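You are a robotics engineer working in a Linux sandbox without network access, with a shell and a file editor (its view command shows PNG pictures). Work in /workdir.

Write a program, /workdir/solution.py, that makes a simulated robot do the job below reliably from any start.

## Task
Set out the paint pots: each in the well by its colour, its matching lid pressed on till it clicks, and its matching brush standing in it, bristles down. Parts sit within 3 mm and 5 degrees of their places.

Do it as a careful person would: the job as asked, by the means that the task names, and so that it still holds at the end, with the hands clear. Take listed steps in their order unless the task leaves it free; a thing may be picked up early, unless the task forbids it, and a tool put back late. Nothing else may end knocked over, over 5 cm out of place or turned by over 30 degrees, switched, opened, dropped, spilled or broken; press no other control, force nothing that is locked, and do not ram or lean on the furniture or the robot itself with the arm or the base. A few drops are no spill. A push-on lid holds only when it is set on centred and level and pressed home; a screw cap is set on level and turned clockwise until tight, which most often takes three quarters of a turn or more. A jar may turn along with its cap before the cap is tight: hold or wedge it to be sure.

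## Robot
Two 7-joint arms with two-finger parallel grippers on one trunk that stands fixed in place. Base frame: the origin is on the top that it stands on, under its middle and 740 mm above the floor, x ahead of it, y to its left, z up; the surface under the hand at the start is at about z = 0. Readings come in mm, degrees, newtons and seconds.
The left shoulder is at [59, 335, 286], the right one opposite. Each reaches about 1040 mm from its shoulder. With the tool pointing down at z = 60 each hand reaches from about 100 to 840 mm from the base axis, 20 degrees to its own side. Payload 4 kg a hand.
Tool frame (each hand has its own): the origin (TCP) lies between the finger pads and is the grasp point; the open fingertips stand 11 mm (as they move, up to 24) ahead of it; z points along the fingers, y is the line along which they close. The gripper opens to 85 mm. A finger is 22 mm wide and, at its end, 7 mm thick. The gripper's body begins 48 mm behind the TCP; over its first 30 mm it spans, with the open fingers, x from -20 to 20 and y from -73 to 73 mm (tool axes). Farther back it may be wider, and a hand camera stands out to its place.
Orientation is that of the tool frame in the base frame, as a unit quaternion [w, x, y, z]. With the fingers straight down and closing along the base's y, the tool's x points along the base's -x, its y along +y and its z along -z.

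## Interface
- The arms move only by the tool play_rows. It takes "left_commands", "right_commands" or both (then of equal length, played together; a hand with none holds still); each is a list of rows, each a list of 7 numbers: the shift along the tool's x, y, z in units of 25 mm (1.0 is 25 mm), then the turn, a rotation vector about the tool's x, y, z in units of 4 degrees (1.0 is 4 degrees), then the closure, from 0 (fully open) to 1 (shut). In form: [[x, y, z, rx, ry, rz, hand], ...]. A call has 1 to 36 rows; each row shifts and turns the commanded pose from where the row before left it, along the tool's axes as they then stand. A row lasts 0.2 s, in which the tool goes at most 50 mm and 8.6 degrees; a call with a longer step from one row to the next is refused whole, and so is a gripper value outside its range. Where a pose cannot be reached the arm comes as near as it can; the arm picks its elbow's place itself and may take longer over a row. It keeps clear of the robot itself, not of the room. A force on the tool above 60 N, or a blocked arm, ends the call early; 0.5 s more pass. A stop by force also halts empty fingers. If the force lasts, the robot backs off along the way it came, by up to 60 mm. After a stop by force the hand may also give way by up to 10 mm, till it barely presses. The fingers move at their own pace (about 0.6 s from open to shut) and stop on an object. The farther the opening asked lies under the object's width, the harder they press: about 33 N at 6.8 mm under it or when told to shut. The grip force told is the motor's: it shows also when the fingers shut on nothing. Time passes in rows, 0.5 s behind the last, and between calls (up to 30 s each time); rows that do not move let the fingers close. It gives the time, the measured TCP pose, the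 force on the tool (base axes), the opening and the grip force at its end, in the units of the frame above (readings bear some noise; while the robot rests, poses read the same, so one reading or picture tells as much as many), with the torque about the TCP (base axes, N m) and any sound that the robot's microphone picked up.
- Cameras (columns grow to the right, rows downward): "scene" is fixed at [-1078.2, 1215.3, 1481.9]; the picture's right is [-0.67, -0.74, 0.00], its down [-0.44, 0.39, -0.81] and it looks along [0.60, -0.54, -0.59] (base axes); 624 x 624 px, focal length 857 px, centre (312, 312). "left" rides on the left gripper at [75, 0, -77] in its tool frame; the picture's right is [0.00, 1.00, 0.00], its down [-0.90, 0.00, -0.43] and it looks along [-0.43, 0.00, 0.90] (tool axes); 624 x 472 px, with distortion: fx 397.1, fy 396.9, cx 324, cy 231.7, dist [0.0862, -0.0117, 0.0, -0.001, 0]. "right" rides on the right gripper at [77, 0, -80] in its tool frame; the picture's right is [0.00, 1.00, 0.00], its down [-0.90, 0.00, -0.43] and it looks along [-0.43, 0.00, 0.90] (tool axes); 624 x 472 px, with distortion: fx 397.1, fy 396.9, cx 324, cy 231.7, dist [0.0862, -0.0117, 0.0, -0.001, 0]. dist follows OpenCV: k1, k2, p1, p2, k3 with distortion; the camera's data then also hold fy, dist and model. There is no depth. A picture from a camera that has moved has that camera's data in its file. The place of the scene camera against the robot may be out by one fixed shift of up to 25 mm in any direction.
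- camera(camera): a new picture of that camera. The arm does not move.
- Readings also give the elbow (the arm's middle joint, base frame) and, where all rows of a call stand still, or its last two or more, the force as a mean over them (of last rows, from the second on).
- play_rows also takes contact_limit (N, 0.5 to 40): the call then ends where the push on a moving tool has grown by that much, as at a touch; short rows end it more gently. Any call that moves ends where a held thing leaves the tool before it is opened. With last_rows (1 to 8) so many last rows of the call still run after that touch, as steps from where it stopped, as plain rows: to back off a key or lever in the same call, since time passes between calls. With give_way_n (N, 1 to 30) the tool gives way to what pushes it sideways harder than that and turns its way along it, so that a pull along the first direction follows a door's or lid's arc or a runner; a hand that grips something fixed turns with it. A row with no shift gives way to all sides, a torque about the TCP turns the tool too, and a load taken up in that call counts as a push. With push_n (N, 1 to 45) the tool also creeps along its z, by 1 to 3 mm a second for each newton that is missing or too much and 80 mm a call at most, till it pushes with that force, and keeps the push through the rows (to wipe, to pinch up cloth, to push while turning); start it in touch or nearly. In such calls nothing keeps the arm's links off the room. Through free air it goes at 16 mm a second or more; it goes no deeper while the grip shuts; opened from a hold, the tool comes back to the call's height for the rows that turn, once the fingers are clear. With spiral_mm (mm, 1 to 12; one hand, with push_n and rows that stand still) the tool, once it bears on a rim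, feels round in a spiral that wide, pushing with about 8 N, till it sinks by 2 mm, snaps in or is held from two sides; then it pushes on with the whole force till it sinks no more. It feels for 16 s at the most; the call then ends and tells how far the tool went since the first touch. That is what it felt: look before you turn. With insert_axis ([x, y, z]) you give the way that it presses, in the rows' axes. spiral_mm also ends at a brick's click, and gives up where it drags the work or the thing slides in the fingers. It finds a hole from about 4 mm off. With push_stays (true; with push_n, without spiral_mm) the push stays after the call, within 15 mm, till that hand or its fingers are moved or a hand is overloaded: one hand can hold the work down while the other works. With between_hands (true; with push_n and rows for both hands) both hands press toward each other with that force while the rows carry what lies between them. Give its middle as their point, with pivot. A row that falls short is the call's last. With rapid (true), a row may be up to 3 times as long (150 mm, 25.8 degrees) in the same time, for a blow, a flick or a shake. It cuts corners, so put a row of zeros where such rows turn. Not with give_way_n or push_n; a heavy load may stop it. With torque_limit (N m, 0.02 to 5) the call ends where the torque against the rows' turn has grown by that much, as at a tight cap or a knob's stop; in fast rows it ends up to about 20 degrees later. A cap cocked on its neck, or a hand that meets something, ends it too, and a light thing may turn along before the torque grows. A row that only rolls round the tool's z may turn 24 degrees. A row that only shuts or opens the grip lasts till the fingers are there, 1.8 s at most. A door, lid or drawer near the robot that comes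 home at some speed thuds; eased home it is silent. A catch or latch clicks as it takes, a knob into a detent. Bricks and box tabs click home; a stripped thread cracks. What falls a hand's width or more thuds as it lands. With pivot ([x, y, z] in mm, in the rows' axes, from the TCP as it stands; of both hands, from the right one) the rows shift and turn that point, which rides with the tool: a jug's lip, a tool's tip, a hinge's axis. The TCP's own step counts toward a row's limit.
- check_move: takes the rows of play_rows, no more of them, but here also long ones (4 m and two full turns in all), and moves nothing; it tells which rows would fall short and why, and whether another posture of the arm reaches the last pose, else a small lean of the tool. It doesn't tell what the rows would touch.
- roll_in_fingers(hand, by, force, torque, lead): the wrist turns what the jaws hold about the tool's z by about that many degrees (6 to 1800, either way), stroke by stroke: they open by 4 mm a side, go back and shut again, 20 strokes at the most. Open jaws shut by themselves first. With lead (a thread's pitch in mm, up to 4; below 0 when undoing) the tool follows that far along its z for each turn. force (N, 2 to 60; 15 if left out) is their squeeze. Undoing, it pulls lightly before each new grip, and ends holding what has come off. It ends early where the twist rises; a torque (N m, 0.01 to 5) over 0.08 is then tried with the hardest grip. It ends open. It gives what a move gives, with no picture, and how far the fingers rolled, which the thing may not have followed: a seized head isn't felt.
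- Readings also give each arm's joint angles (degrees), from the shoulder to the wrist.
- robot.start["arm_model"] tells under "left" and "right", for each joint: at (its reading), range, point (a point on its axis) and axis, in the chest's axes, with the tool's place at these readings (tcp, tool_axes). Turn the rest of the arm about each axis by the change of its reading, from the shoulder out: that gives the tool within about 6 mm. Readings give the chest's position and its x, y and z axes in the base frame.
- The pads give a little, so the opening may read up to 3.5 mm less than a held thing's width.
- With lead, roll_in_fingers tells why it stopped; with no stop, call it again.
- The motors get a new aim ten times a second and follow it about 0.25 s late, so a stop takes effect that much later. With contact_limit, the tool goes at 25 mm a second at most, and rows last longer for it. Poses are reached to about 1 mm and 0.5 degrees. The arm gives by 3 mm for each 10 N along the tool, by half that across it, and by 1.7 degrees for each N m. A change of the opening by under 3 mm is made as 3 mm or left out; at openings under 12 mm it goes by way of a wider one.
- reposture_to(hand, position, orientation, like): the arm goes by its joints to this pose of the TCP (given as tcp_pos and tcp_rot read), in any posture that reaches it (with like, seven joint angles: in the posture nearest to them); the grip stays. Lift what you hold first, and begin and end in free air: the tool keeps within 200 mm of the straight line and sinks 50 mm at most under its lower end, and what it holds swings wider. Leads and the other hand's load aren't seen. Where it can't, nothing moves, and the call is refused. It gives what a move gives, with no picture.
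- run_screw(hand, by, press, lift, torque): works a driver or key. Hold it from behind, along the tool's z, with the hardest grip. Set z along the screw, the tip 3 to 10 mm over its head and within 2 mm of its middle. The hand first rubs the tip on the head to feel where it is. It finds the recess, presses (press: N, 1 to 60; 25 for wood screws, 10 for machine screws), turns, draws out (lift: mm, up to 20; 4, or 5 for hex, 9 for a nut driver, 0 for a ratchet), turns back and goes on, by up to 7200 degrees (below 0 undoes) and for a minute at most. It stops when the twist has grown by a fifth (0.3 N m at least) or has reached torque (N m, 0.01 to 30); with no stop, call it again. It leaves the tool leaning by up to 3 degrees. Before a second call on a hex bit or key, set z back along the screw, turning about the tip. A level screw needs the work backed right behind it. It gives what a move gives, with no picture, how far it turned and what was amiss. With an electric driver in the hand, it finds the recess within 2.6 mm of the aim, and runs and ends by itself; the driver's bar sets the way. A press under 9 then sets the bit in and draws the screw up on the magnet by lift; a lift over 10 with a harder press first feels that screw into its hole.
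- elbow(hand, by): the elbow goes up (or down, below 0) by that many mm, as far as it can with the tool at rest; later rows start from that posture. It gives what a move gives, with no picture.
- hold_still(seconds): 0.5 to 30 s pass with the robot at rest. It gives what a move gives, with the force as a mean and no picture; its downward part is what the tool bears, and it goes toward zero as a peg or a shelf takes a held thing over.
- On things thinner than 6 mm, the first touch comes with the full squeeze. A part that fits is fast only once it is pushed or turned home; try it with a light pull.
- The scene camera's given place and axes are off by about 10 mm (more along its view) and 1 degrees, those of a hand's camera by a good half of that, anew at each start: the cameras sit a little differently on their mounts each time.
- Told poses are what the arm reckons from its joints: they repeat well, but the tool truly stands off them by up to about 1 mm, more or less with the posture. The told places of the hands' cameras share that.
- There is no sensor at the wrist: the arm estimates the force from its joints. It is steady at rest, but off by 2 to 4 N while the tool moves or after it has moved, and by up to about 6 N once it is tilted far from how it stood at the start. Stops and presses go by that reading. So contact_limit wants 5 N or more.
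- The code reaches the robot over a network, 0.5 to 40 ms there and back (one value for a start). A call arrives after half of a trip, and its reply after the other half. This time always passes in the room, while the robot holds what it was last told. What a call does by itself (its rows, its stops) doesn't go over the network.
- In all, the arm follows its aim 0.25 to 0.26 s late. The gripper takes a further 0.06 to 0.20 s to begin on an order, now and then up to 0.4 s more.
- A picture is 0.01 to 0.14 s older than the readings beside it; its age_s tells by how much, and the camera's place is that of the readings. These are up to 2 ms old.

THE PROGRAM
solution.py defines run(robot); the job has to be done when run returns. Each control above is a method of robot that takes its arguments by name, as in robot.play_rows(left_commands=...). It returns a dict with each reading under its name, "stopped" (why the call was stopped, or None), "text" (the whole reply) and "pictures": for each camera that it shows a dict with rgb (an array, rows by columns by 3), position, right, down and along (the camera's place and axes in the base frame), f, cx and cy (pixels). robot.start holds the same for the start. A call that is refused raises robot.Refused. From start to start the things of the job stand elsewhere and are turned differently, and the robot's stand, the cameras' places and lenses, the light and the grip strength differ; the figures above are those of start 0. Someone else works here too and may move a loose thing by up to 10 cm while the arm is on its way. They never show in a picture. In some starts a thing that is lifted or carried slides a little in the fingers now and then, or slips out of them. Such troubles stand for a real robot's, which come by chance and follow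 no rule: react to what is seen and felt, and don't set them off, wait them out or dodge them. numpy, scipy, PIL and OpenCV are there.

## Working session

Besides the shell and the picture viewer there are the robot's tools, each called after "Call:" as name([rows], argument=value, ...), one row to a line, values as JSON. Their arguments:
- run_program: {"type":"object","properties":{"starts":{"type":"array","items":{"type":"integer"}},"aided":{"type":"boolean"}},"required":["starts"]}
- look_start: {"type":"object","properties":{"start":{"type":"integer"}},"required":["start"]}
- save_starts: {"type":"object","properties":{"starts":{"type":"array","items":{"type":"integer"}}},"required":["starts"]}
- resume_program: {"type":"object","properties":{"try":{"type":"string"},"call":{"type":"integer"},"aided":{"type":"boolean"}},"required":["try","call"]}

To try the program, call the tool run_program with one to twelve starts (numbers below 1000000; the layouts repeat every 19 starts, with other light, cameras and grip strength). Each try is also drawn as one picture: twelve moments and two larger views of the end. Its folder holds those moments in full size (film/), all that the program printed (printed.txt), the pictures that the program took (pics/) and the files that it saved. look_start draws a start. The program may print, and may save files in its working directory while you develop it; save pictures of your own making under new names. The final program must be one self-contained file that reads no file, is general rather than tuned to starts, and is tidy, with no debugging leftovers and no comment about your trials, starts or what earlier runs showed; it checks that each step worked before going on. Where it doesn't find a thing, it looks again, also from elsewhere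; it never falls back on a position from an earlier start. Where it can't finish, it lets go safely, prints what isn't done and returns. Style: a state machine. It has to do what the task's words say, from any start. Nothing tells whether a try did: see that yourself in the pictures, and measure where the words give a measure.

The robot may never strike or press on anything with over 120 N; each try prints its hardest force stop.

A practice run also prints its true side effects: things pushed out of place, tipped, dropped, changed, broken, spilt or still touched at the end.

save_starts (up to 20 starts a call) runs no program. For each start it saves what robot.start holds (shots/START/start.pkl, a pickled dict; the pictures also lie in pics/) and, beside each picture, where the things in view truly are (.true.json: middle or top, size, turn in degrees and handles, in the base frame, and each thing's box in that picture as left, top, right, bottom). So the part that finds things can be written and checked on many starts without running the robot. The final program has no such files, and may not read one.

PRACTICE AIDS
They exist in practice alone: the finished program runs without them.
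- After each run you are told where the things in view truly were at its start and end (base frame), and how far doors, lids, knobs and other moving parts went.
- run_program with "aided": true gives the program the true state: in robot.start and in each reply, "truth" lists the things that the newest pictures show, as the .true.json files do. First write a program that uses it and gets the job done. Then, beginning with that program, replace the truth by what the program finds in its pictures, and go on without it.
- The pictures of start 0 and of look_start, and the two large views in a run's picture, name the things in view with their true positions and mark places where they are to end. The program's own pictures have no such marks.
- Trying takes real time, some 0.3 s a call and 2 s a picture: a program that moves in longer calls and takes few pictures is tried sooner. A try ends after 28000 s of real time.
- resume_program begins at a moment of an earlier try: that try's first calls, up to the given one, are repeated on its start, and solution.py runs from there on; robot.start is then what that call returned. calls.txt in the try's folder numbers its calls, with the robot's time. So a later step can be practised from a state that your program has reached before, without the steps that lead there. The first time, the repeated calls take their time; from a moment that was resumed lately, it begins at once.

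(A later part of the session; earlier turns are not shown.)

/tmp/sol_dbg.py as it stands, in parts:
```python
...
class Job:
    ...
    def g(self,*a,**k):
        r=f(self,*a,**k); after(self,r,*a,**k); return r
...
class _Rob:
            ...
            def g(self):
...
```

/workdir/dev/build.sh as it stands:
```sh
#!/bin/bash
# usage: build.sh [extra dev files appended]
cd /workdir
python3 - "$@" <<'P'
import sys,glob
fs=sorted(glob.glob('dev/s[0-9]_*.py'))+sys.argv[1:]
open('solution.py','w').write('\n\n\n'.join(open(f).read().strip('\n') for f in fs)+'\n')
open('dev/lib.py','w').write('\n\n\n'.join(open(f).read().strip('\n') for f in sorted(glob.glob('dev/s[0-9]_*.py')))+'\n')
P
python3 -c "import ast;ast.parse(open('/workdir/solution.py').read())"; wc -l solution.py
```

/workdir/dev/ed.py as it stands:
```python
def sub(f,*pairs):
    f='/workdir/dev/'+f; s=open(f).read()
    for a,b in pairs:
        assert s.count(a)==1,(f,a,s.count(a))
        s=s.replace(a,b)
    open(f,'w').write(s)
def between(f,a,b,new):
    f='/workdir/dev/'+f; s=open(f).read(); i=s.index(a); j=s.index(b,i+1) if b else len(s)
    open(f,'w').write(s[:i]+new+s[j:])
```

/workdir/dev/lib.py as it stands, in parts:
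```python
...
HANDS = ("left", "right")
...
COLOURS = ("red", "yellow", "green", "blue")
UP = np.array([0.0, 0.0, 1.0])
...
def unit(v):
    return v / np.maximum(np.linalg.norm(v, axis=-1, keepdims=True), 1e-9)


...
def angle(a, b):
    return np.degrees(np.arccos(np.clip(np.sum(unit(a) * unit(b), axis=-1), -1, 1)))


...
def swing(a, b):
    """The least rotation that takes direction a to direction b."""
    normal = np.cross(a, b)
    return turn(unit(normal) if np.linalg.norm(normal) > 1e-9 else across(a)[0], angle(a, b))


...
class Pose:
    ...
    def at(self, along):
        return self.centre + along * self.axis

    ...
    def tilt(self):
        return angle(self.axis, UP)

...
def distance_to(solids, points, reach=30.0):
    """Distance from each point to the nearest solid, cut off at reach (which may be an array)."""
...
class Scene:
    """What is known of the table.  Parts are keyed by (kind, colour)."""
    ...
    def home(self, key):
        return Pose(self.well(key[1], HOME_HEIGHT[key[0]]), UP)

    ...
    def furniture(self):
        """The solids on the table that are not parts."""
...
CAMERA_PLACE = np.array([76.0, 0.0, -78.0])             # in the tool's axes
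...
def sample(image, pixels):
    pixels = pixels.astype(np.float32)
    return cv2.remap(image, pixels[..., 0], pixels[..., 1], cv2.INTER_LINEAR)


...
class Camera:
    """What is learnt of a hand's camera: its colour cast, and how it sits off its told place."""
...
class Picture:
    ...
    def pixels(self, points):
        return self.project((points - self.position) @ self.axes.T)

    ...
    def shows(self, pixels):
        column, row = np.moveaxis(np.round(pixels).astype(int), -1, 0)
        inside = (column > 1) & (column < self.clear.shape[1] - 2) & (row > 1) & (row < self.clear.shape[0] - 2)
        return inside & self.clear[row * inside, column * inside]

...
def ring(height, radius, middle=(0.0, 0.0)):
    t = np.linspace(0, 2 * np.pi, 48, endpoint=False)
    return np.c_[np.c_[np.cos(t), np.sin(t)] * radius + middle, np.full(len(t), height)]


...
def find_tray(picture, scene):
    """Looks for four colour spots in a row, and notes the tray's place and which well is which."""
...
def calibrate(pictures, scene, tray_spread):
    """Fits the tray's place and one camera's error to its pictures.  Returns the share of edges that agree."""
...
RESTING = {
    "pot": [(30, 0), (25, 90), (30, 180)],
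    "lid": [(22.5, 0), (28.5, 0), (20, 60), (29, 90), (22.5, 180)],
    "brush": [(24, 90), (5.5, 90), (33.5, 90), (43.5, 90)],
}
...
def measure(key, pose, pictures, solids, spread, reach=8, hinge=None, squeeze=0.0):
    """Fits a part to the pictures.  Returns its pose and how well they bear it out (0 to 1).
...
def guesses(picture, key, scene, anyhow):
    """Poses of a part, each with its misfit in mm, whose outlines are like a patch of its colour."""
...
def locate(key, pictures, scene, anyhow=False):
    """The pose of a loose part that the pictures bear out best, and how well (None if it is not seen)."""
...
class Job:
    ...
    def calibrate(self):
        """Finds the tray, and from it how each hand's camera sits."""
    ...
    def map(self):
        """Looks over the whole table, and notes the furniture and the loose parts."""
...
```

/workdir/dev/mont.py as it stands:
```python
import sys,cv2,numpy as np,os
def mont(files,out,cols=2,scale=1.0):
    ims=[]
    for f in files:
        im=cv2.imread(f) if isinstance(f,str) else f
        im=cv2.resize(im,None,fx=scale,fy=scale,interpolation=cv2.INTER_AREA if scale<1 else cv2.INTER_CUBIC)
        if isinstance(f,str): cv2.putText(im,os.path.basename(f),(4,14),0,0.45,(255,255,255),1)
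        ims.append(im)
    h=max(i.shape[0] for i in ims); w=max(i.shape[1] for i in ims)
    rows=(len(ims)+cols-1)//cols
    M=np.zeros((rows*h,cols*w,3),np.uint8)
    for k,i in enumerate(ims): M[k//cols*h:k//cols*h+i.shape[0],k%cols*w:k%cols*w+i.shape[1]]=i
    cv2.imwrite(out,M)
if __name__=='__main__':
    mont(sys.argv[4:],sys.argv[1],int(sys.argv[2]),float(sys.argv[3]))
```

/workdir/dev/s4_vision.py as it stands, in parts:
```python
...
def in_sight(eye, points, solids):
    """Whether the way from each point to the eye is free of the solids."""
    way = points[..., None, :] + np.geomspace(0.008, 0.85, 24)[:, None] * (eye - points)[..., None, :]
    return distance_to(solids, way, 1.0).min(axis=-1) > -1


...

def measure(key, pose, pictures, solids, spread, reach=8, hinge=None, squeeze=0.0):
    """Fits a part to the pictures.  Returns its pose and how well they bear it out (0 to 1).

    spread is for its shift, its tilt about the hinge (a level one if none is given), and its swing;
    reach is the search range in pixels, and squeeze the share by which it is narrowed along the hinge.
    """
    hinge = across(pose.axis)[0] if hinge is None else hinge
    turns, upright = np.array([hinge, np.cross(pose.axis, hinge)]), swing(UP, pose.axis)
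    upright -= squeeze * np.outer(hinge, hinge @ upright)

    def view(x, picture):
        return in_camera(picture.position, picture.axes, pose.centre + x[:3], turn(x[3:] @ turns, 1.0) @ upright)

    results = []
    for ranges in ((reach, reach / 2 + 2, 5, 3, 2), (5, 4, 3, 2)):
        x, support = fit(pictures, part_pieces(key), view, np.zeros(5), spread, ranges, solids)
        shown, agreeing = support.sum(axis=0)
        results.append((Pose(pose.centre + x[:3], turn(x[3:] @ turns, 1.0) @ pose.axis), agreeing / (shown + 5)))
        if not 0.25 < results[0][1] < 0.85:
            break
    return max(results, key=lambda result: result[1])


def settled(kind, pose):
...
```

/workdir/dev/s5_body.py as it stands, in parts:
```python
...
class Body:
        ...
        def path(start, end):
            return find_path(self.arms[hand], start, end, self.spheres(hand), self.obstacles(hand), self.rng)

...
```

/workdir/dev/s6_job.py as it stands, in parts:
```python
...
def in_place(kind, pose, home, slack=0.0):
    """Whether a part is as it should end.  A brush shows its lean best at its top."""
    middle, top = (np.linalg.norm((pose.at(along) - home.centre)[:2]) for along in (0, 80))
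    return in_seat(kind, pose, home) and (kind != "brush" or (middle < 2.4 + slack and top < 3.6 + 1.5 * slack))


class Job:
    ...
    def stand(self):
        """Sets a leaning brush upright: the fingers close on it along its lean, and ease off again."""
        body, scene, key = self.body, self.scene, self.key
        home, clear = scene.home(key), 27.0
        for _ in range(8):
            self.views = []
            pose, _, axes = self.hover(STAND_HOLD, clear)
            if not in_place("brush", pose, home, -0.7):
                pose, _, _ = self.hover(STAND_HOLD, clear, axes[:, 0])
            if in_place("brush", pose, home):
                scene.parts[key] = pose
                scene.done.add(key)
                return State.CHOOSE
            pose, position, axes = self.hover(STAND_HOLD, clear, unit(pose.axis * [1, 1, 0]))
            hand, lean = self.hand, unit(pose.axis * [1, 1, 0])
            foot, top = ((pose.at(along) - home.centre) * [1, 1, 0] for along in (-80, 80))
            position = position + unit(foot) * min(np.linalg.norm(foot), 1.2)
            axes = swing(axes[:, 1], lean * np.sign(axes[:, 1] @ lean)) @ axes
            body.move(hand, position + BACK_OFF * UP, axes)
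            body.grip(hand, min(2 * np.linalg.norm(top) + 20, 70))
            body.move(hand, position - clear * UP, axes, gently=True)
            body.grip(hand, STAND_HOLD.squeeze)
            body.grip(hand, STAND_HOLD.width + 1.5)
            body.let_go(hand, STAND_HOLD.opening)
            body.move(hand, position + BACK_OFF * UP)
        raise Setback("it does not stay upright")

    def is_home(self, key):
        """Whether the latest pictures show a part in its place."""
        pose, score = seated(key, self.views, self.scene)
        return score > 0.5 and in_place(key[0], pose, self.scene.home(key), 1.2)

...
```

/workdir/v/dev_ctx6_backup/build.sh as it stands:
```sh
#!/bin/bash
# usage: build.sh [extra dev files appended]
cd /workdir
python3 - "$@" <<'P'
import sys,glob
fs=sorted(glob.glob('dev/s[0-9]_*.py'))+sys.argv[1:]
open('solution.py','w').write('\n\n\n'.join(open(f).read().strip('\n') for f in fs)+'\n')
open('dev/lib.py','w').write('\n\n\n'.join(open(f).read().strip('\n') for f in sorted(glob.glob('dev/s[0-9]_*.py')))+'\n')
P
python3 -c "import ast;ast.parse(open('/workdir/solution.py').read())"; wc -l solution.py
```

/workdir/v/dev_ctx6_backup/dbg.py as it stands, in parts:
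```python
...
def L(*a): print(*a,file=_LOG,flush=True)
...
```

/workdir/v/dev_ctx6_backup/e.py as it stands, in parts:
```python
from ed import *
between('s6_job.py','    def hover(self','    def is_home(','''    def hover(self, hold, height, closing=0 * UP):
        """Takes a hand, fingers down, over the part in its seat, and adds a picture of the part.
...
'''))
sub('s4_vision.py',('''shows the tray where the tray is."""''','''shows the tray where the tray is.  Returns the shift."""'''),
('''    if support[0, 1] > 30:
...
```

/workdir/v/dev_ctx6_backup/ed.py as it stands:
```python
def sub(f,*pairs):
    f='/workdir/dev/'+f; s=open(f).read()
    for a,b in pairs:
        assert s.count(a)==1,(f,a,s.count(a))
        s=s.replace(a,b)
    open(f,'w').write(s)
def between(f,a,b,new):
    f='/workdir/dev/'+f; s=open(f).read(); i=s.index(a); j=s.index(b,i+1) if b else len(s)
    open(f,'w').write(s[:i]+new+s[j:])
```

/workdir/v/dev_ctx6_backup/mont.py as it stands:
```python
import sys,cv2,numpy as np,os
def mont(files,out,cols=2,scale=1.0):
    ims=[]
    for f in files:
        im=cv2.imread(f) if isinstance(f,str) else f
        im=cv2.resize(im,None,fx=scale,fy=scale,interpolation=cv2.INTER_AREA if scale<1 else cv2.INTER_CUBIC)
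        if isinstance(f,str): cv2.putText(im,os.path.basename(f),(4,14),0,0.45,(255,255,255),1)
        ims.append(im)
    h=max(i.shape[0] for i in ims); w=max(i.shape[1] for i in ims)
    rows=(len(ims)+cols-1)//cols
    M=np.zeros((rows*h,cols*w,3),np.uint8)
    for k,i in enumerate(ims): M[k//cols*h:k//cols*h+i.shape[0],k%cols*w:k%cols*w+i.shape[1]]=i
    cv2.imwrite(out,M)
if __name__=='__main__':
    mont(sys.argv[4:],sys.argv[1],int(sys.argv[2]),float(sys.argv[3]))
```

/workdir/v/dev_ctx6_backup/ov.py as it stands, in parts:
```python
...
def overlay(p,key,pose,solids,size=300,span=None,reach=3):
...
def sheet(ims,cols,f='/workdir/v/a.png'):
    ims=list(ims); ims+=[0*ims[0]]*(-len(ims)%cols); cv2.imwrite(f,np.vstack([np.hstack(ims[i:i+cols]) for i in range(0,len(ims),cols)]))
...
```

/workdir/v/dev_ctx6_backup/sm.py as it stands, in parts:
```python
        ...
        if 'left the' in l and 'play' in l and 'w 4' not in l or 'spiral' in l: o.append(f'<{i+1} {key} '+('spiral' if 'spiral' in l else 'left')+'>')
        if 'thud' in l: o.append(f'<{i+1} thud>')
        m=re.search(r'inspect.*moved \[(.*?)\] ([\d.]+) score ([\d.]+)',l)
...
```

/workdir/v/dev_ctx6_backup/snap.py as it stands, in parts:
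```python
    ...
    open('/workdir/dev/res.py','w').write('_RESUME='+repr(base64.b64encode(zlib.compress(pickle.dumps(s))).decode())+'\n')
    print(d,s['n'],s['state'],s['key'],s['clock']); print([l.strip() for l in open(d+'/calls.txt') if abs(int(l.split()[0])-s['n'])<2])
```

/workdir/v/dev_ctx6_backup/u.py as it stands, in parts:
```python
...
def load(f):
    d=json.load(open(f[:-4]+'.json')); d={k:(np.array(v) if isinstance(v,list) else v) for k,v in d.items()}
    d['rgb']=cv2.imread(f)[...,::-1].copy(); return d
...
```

View /workdir/v/a.png

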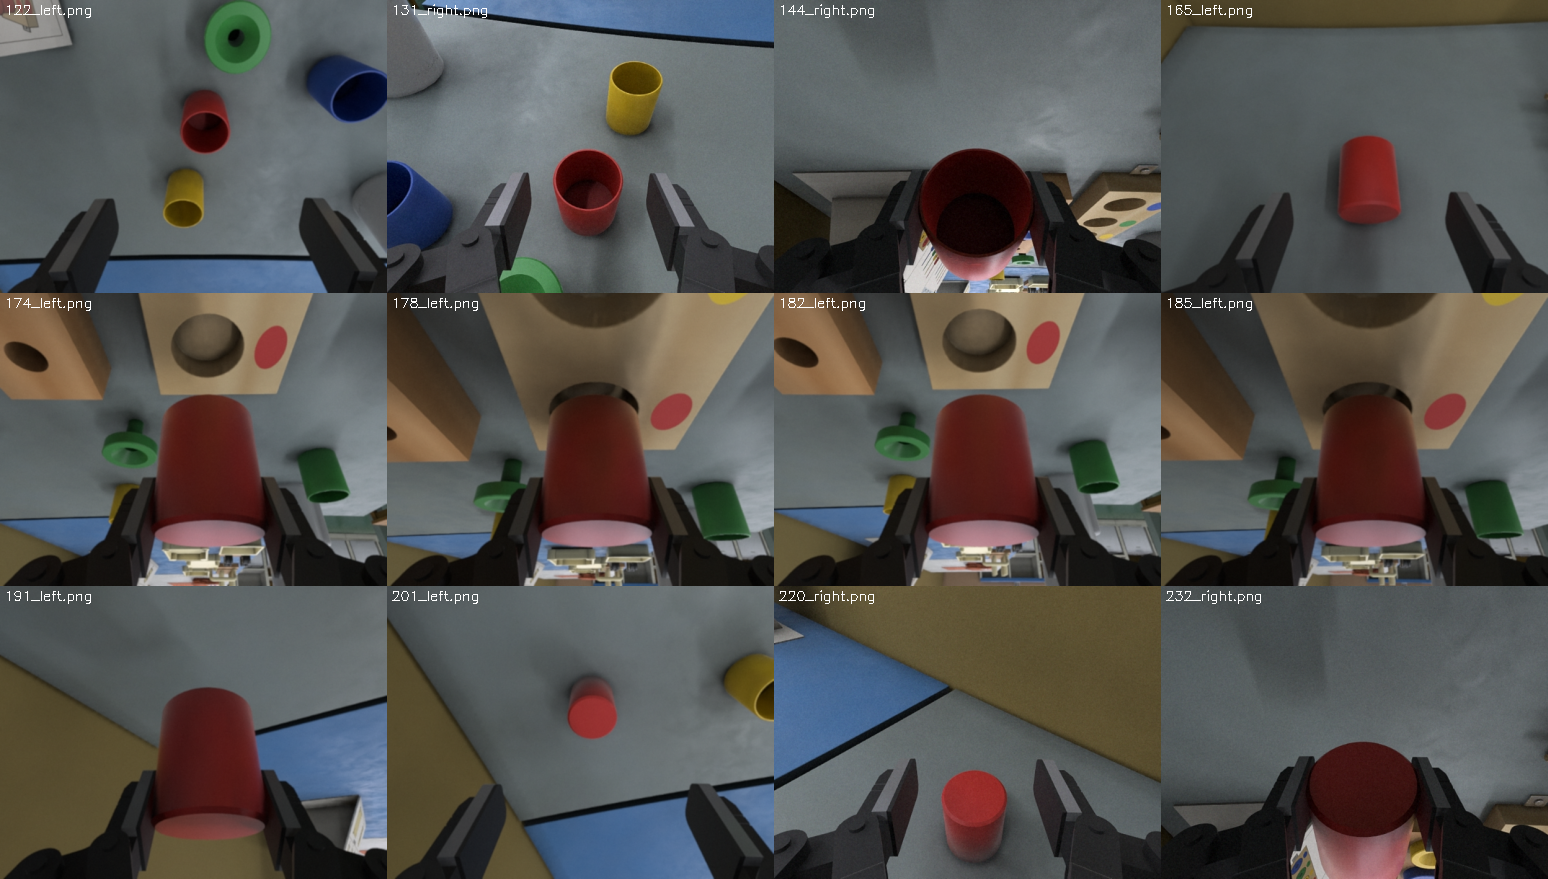

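```bash
cd /workdir/dev; cat ../runs/024_start1001/pics/122_left.json | head -c 700; echo; cat > ul.py <<'E'
# unaided run loader (no dbg.pkl): pictures from png+json, calibrated on the first views
from rl import *
import json
class URun:
    def __init__(s,pat):
        s.dir=sorted(glob.glob('/workdir/runs/'+pat+'*'))[-1]
        s.files=[f for f in sorted(glob.glob(s.dir+'/pics/*.png'),key=lambda f:int(os.path.basename(f).split('_')[0])) if not os.path.basename(f).startswith('000_')]
        s.calls=[int(l.split()[0]) for l in open(s.dir+'/calls.txt') if 'camera' in l]
        s.cams={h:Camera() for h in HANDS}; s.scene=Scene()
    def pic(s,k,opening=85):
        f=s.files[k]; d=json.load(open(f[:-3]+'json')); hand=f[:-4].split('_')[-1]
        d['rgb']=cv2.imread(f)[...,::-1].copy()
        r,dn,al=(np.array(d[x]) for x in('right','down','along'))
        tool=np.c_[unit(-.9*dn-.43*al),r,unit(-.43*dn+.9*al)]
        p=Picture(d,s.cams[hand],np.array(d['position'])-tool@CAMERA_PLACE,tool,opening); p.n=int(os.path.basename(f).split('_')[0]); p.hand=hand; return p
    def calib(s):
        P=[s.pic(k) for k in range(12)]
        for h in HANDS:
            Q=[p for p in P if p.hand==h][:6]
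            if s.scene.tray is None: assert find_tray(Q[0],s.scene)
            for n in range(2,7): a=calibrate(Q[:n],s.scene,[20,20,3])
        return s
E
python3 - <<'E'
from ul import *
import re
for r in ('024_start1005','024_start1009','024_start1008'):
    u=URun(r); T=[l.split() for l in open(u.dir+'/calls.txt')]
    print(r,[(int(b[0]),b[-1][:3],round(float(b[1])-float(a[1]))) for a,b in zip(T,T[1:]) if float(b[1])-float(a[1])>16])
    print(' '.join(f"{c}:{os.path.basename(f)[:-4].replace('_left','l').replace('_right','r')}" for c,f in zip(u.calls,u.files) if 180<c<420))
E
```

```text
{"position": [320.0, 77.9, 275.0], "right": [-1.0, -0.003, -0.0], "down": [-0.0025, 0.8568, 0.5156], "along": [-0.0015, 0.5156, -0.8568], "f": 397.1, "cx": 324.0, "cy": 231.7, "fy": 396.9, "dist": [0.0862, -0.0117, 0.0, -0.001, 0], "model": "radial", "age_s": 0.038}
024_start1005 [(171, 'rep', 26), (248, 'rep', 29)]
187:223r 197:233r 203:240l 213:251l 217:255l 220:259l 224:263l 227:266l 231:270l 241:281l 244:284l 247:287l 254:295r 263:305r 273:315r 276:318r 283:326l 292:336l 295:339l 302:346l 306:350l 312:357r 319:364r 322:367r 331:376r 339:385r 343:389r 347:393r 354:400r 357:404r 366:413r 374:421r 379:426l 383:431l 390:438l 393:441l 402:450l 410:458l 414:463l 418:467l
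024_start1009 [(173, 'rep', 29), (258, 'rep', 28)]
194:230l 204:241l 207:244l 213:251r 225:266r 228:269r 232:273r 235:276r 240:282r 250:292r 253:296r 257:300r 264:308l 274:319l 284:329l 287:333l 294:340r 303:351r 306:354r 313:361r 317:365r 322:371r 329:378r 332:381r 341:390r 349:399r 353:403r 358:408r 366:416r 369:420r 378:429r 386:437r 391:442l 395:447l 403:455l 406:458l 416:468l
024_start1008 []
181:215l 187:222r 194:230r 197:233r 203:239r 207:243r 213:250l 221:259l 224:262l 227:265l 231:269l 234:272l 237:275l 240:278l 252:291l 260:300l 265:305r 271:311l 278:319l 281:322l 289:330l 297:339l 301:343l 304:346l 307:349l 311:353l 319:362l 322:365l 332:376l 340:384l 345:389r 351:396l 358:403l 361:406l 370:415l 379:425l 384:430r 390:437l 402:449r 404:451l 406:453r 409:456l 411:458r
```

```bash
cd /workdir/runs; A=024_start1005/pics; B=024_start1009/pics; C=024_start1008/pics; python3 /workdir/dev/mont.py /workdir/v/a.png 4 0.55 $A/255_left.png $A/259_left.png $A/284_left.png $A/295_right.png $B/266_right.png $B/269_right.png $B/292_right.png $B/308_left.png $C/250_left.png $C/259_left.png $C/262_left.png $C/265_left.png  $C/269_left.png $C/272_left.png $C/275_left.png $C/278_left.png
```

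```text
(no output)
```

View /workdir/v/a.png

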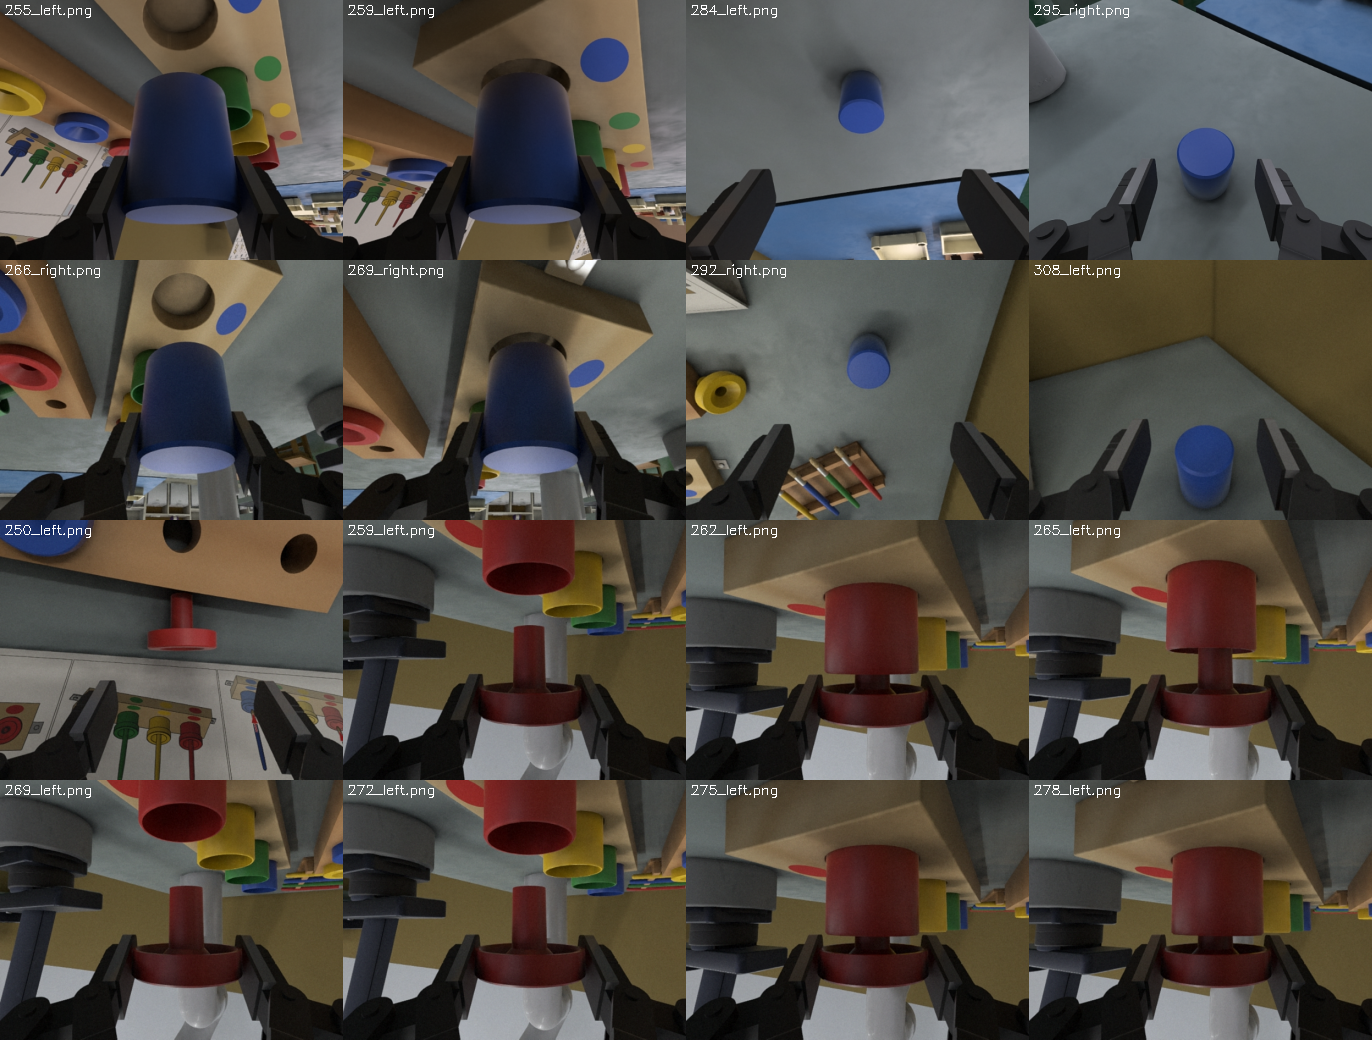

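```bash
cd /workdir/dev; cat > t35.py <<'E'
import os; os.environ['OMP_NUM_THREADS']='1'
from ul import *
import lib
lib.RESTING['pot']=[(30,180),(25,90)]
def stat(p,pose,along):
    pts=pose.centre+np.vstack([ring(along,r)[::2] for r in (6,12,18)])@swing(UP,pose.axis).T
    px=p.pixels(pts); ok=p.shows(px)
    if ok.mean()<.8: return None
    v=sample(cv2.GaussianBlur(p.rgb,(0,0),1.),px[None,ok])[0].max(axis=1)
    return v.std()/v.mean(),v.mean()
out=[]
for s in map(int,sys.argv[1:]):
    u=URun(f'024_start{s}').calib(); sc=u.scene; sc.table=np.array([[0,750.],[-600,600]])
    for k in range(12,62):
        p=u.pic(k)
        for c in COLOURS:
            key='pot',c; G=[g for g in guesses(p,key,sc,False) if g[0]<1.5 and distance_to(sc.furniture(),g[1].centre[None])[0]>10]
            if not G: continue
            pose=min(G,key=lambda g:g[0])[1]; pose,score=measure(key,pose,[p],[],[10,10,2,3,3 if pose.tilt()>170 else 10])
            if score<.8: continue
            for e in (-1,1):
                a=angle(p.position-pose.at(30*e),e*pose.axis)
                if a<70 and (r:=stat(p,pose,30*e)): out.append((s,p.n,c,round(float(a)),round(float(np.linalg.norm(p.position-pose.centre))),round(pose.tilt()),round(float(r[0]),3),round(float(r[1]),2)))
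pickle.dump(out,open(f'/tmp/ends{sys.argv[1]}.pkl','wb'))
E
(python3 t35.py 1001 1002 1003 1004 1005 & python3 t35.py 1006 1007 1008 1009 1010; wait); python3 - <<'E'
import pickle,numpy as np
o=sorted(pickle.load(open('/tmp/ends1001.pkl','rb'))+pickle.load(open('/tmp/ends1006.pkl','rb')),key=lambda x:x[6])
print(len(o)); [print(x) for x in o[:45]]; print(np.percentile([x[6] for x in o],[5,10,25,50,75]))
E
```

```text
Traceback (most recent call last):
  File "/workdir/dev/t35.py", line 13, in <module>
    u=URun(f'024_start{s}').calib(); sc=u.scene; sc.table=np.array([[0,750.],[-600,600]])
  File "/workdir/dev/ul.py", line 20, in calib
    if s.scene.tray is None: assert find_tray(Q[0],s.scene)
                                    ~~~~~~~~~^^^^^^^^^^^^^^
AssertionError
Traceback (most recent call last):
  File "/workdir/dev/t35.py", line 13, in <module>
    u=URun(f'024_start{s}').calib(); sc=u.scene; sc.table=np.array([[0,750.],[-600,600]])
  File "/workdir/dev/ul.py", line 20, in calib
    if s.scene.tray is None: assert find_tray(Q[0],s.scene)
                                    ~~~~~~~~~^^^^^^^^^^^^^^
AssertionError
Traceback (most recent call last):
  File "<stdin>", line 2, in <module>
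FileNotFoundError: [Errno 2] No such file or directory: '/tmp/ends1001.pkl'
```

```bash
cd /workdir/dev; python3 - <<'E'
from ed import *
sub('ul.py',('''        P=[s.pic(k) for k in range(12)]
''','''        P=[s.pic(k) for k in range(16)]
'''),('''[:6]
            if s.scene.tray is None: assert find_tray(Q[0],s.scene)
''','''
            while not find_tray(Q[0],s.scene): Q.pop(0)
'''))
E
(python3 t35.py 1001 1002 1003 1004 1005 & python3 t35.py 1006 1007 1008 1009 1010; wait); python3 - <<'E'
import pickle,numpy as np
o=sorted(pickle.load(open('/tmp/ends1001.pkl','rb'))+pickle.load(open('/tmp/ends1006.pkl','rb')),key=lambda x:x[6])
print(len(o)); [print(x) for x in o[:45]]; print(np.percentile([x[6] for x in o],[5,10,25,50,75]))
E
```

```text
178
(1009, 296, 'blue', 43, 277, 179, 0.034, 1.14)
(1005, 287, 'blue', 27, 257, 180, 0.035, 1.37)
(1009, 308, 'blue', 34, 217, 180, 0.039, 1.07)
(1001, 131, 'yellow', 50, 269, 179, 0.09, 0.67)
(1001, 122, 'yellow', 46, 338, 179, 0.095, 0.66)
(1008, 120, 'yellow', 46, 341, 180, 0.106, 0.62)
(1006, 117, 'yellow', 53, 384, 179, 0.12, 0.68)
(1003, 240, 'blue', 56, 600, 179, 0.127, 0.34)
(1003, 85, 'red', 16, 484, 179, 0.132, 0.65)
(1006, 103, 'blue', 48, 591, 179, 0.133, 0.31)
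(1004, 83, 'blue', 20, 490, 179, 0.134, 0.47)
(1009, 329, 'blue', 68, 272, 86, 0.134, 0.65)
(1007, 117, 'yellow', 53, 401, 179, 0.139, 0.65)
(1003, 115, 'yellow', 48, 369, 179, 0.141, 0.59)
(1007, 103, 'blue', 51, 648, 179, 0.141, 0.36)
(1006, 154, 'yellow', 46, 175, 179, 0.145, 0.62)
(1010, 83, 'blue', 24, 498, 179, 0.152, 0.35)
(1002, 175, 'blue', 60, 469, 180, 0.154, 0.42)
(1001, 279, 'yellow', 45, 175, 180, 0.161, 0.59)
(1009, 83, 'blue', 24, 492, 179, 0.161, 0.39)
(1001, 95, 'yellow', 19, 481, 179, 0.162, 0.74)
(1009, 87, 'yellow', 25, 496, 179, 0.165, 0.71)
(1002, 88, 'yellow', 31, 538, 179, 0.167, 0.85)
(1008, 222, 'blue', 46, 174, 180, 0.168, 0.37)
(1006, 84, 'blue', 31, 523, 179, 0.169, 0.39)
(1001, 92, 'red', 26, 504, 179, 0.174, 0.42)
(1006, 211, 'blue', 46, 174, 179, 0.174, 0.29)
(1005, 84, 'blue', 30, 499, 180, 0.176, 0.43)
(1005, 115, 'green', 54, 376, 179, 0.179, 0.29)
(1005, 88, 'blue', 21, 467, 179, 0.18, 0.53)
(1002, 214, 'green', 26, 514, 179, 0.181, 0.39)
(1005, 211, 'blue', 34, 227, 180, 0.181, 0.44)
(1007, 88, 'yellow', 26, 511, 179, 0.183, 0.74)
(1009, 145, 'yellow', 26, 269, 179, 0.183, 0.73)
(1003, 261, 'blue', 48, 535, 178, 0.187, 0.32)
(1001, 309, 'blue', 65, 277, 179, 0.188, 0.53)
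(1003, 122, 'red', 31, 179, 180, 0.189, 0.48)
(1002, 146, 'yellow', 28, 283, 179, 0.192, 0.61)
(1009, 340, 'blue', 69, 218, 89, 0.196, 0.59)
(1005, 147, 'yellow', 26, 257, 179, 0.197, 0.61)
(1008, 89, 'red', 31, 527, 180, 0.2, 0.4)
(1004, 114, 'green', 47, 355, 180, 0.204, 0.22)
(1009, 114, 'red', 27, 272, 180, 0.204, 0.49)
(1002, 84, 'red', 27, 517, 179, 0.207, 0.47)
(1006, 103, 'red', 40, 515, 180, 0.208, 0.38)
[0.13285 0.1589  0.2085  0.264   0.314  ]
```

```bash
cd /workdir/dev; cat > t36.py <<'E'
import os; os.environ['OMP_NUM_THREADS']='1'
from ul import *
import lib
def stat(p,pose,along):
    pts=pose.centre+np.vstack([ring(along,r)[::2] for r in (6,12,18)])@swing(UP,pose.axis).T
    px=p.pixels(pts); ok=p.shows(px)
    if ok.mean()<.8: return None
    v=sample(cv2.GaussianBlur(p.rgb,(0,0),1.),px[None,ok])[0].max(axis=1)
    return v.std()/v.mean(),v.mean()
ims=[]
for s,c,lo,hi in((1001,'red',150,262),(1005,'blue',215,330),(1009,'blue',225,345)):
    u=URun(f'024_start{s}').calib(); sc=u.scene; sc.table=np.array([[0,750.],[-600,600]]); key='pot',c
    for k in range(12,70):
        if not lo<int(os.path.basename(u.files[k]).split('_')[0])<hi: continue
        p=u.pic(k); sc.parts={}; pose,score=locate(key,[p],sc)
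        if score<.6: continue
        im=overlay(p,key,pose,size=220,reach=0); t=f'{s} {score:.2f} t{pose.tilt():.0f}'
        for e in (-1,1):
            a=angle(p.position-pose.at(30*e),e*pose.axis)
            if a<80 and (r:=stat(p,pose,30*e)): t+=f' e{e} a{a:.0f} m{r[0]:.3f}'
        cv2.putText(im,t[5:],(2,212),0,0.42,(255,255,255),1); ims.append(im)
sheet(ims,7)
E
python3 t36.py
```

```text
(no output)
```

View /workdir/v/a.png

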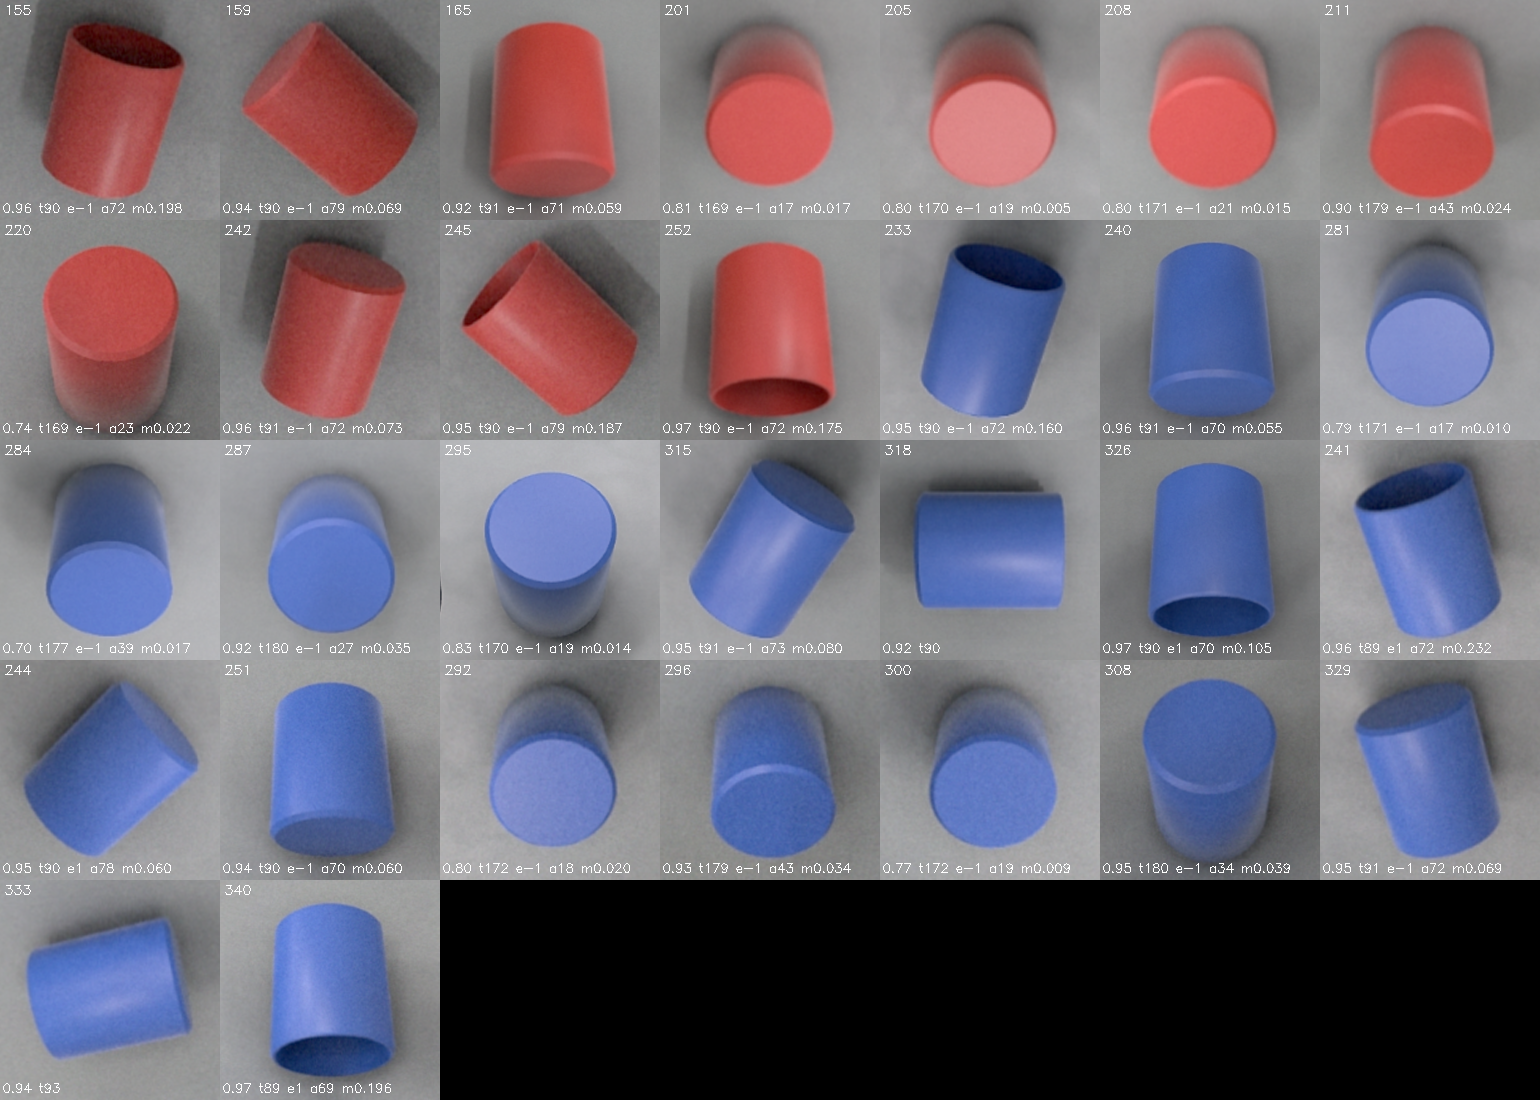

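```bash
cd /workdir/dev; python3 - <<'E'
from ed import *
sub('s4_vision.py',
('''def measure(key, pose, pictures, solids, spread''','''def turned_round(pose, pictures, solids):
    """How much (0 to 0.5) a pot seems to face the other way: its base looks plain, its opening unevenly lit."""
    doubt = 0.0
    for picture, end in product(pictures, (1, -1)):
        points = pose.centre + np.vstack([ring(30 * end, radius)[::2] for radius in (6, 12, 18)]) @ swing(UP, pose.axis).T
        slant, pixels = angle(picture.position - pose.at(30 * end), end * pose.axis), picture.pixels(points)
        seen = picture.shows(pixels) & in_sight(picture.position, points, [*solids, *picture.arms])
        if slant < 78 and seen.mean() > 0.8:
            light = sample(cv2.GaussianBlur(picture.rgb, (0, 0), 1.0), pixels[None, seen]).max(axis=-1)
            doubt -= end * np.log((light.std() + 1e-4) / (light.mean() + 1e-4) / (0.03 + 0.0008 * slant))
    return np.clip(doubt, 0, 0.5)


def measure(key, pose, pictures, solids, spread'''),
('''            break
    return max(results, key=lambda result: result[1])
''','''            break
    fitted, score = max(results, key=lambda result: result[1])
    return fitted, score * (1 - turned_round(fitted, pictures, solids)) if key[0] == "pot" else score
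'''))
E
./build.sh; cat > t37.py <<'E'
import os; os.environ['OMP_NUM_THREADS']='1'
from ul import *
n=0;bad=[];low=[]
for s in map(int,sys.argv[1:]):
    u=URun(f'024_start{s}').calib(); sc=u.scene; sc.table=np.array([[0,750.],[-600,600]])
    for k in range(12,66):
        p=u.pic(k)
        for c in COLOURS:
            key='pot',c; G=[g for g in guesses(p,key,sc,False) if g[0]<1.8 and distance_to(sc.furniture(),g[1].centre[None])[0]>10]
            if not G: continue
            sc.parts={}; pose,score=locate(key,[p],sc)
            if score<.55: continue
            n+=1; d=np.linalg.norm(p.position-pose.centre)
            if pose.tilt()>20: bad.append(f'{s}/{p.n}{c[0]} t{pose.tilt():.0f} d{d:.0f} s{score:.2f}'+(' open' if angle(p.position-pose.centre,pose.axis)<90 else ' base'))
            elif d<330: low.append(round(float(score),2))
print(n,bad,np.percentile(low,[0,10,50]))
E
(python3 t37.py 1001 1002 1003 1004 1005 & python3 t37.py 1006 1007 1008 1009 1010; wait)
```

```text
1953 solution.py
110 ['1009/241b t89 d272 s0.96 open', '1009/244b t90 d271 s0.95 open', '1009/251b t90 d217 s0.94 base', '1009/296b t179 d277 s0.93 base', '1009/308b t180 d217 s0.95 base', '1009/329b t91 d272 s0.95 base', '1009/333b t93 d272 s0.94 open', '1009/340b t89 d218 s0.97 open'] [0.9 0.9 1. ]
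136 ['1001/155r t89 d275 s0.96 open', '1001/159r t90 d275 s0.94 base', '1001/165r t91 d215 s0.92 base', '1001/211r t179 d272 s0.90 base', '1001/242r t91 d276 s0.96 base', '1001/245r t90 d276 s0.95 base', '1001/252r t90 d216 s0.94 open', '1005/233b t89 d283 s0.96 open', '1005/240b t91 d199 s0.96 base', '1005/284b t177 d261 s0.70 base', '1005/287b t180 d257 s0.92 base', '1005/315b t91 d284 s0.95 base', '1005/318b t90 d281 s0.92 base', '1005/326b t90 d200 s0.97 open'] [0.8 0.9 1. ]
```

```bash
cd /workdir/dev; python3 - <<'E'
from ed import *
sub('s4_vision.py',('if slant < 78 and','if slant < 80 and'),
('''    return fitted, score * (1 - turned_round(fitted, pictures, solids)) if key[0] == "pot" else score
''','''    if key[0] == "pot":
        score *= 1 - turned_round(fitted, pictures, solids)
    return fitted, score
'''))
sub('s6_job.py',('middle < 2.4 + slack and top < 3.6 + 1.5 * slack','middle < 2.1 + slack and top < 3.5 + 1.5 * slack'),
('in_place("brush", pose, home, -0.7)','in_place("brush", pose, home, -0.6)'),('self.scene.home(key), 1.2)','self.scene.home(key), 1.4)'))
s=open('dbg.py').read()
s+='''
_tr0=turned_round
def turned_round(pose,pictures,solids):
    r=_tr0(pose,pictures,solids); who=sys._getframe(3).f_code.co_name
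    if r>0 and who!='locate': L(f'   TURNED {who} {r:.2f}',[p.n for p in pictures])
    return r
'''
open('dbg.py','w').write(s)
s=open('sm.py').read().replace("        if 'thud' in l","        if 'TURNED' in l: o.append(f'<{i+1} {l.strip()[:22]}>')\n        if 'thud' in l"); open('sm.py','w').write(s)
E
./build.sh dev/dbg.py dev/x2.py
```

```text
2091 solution.py
```

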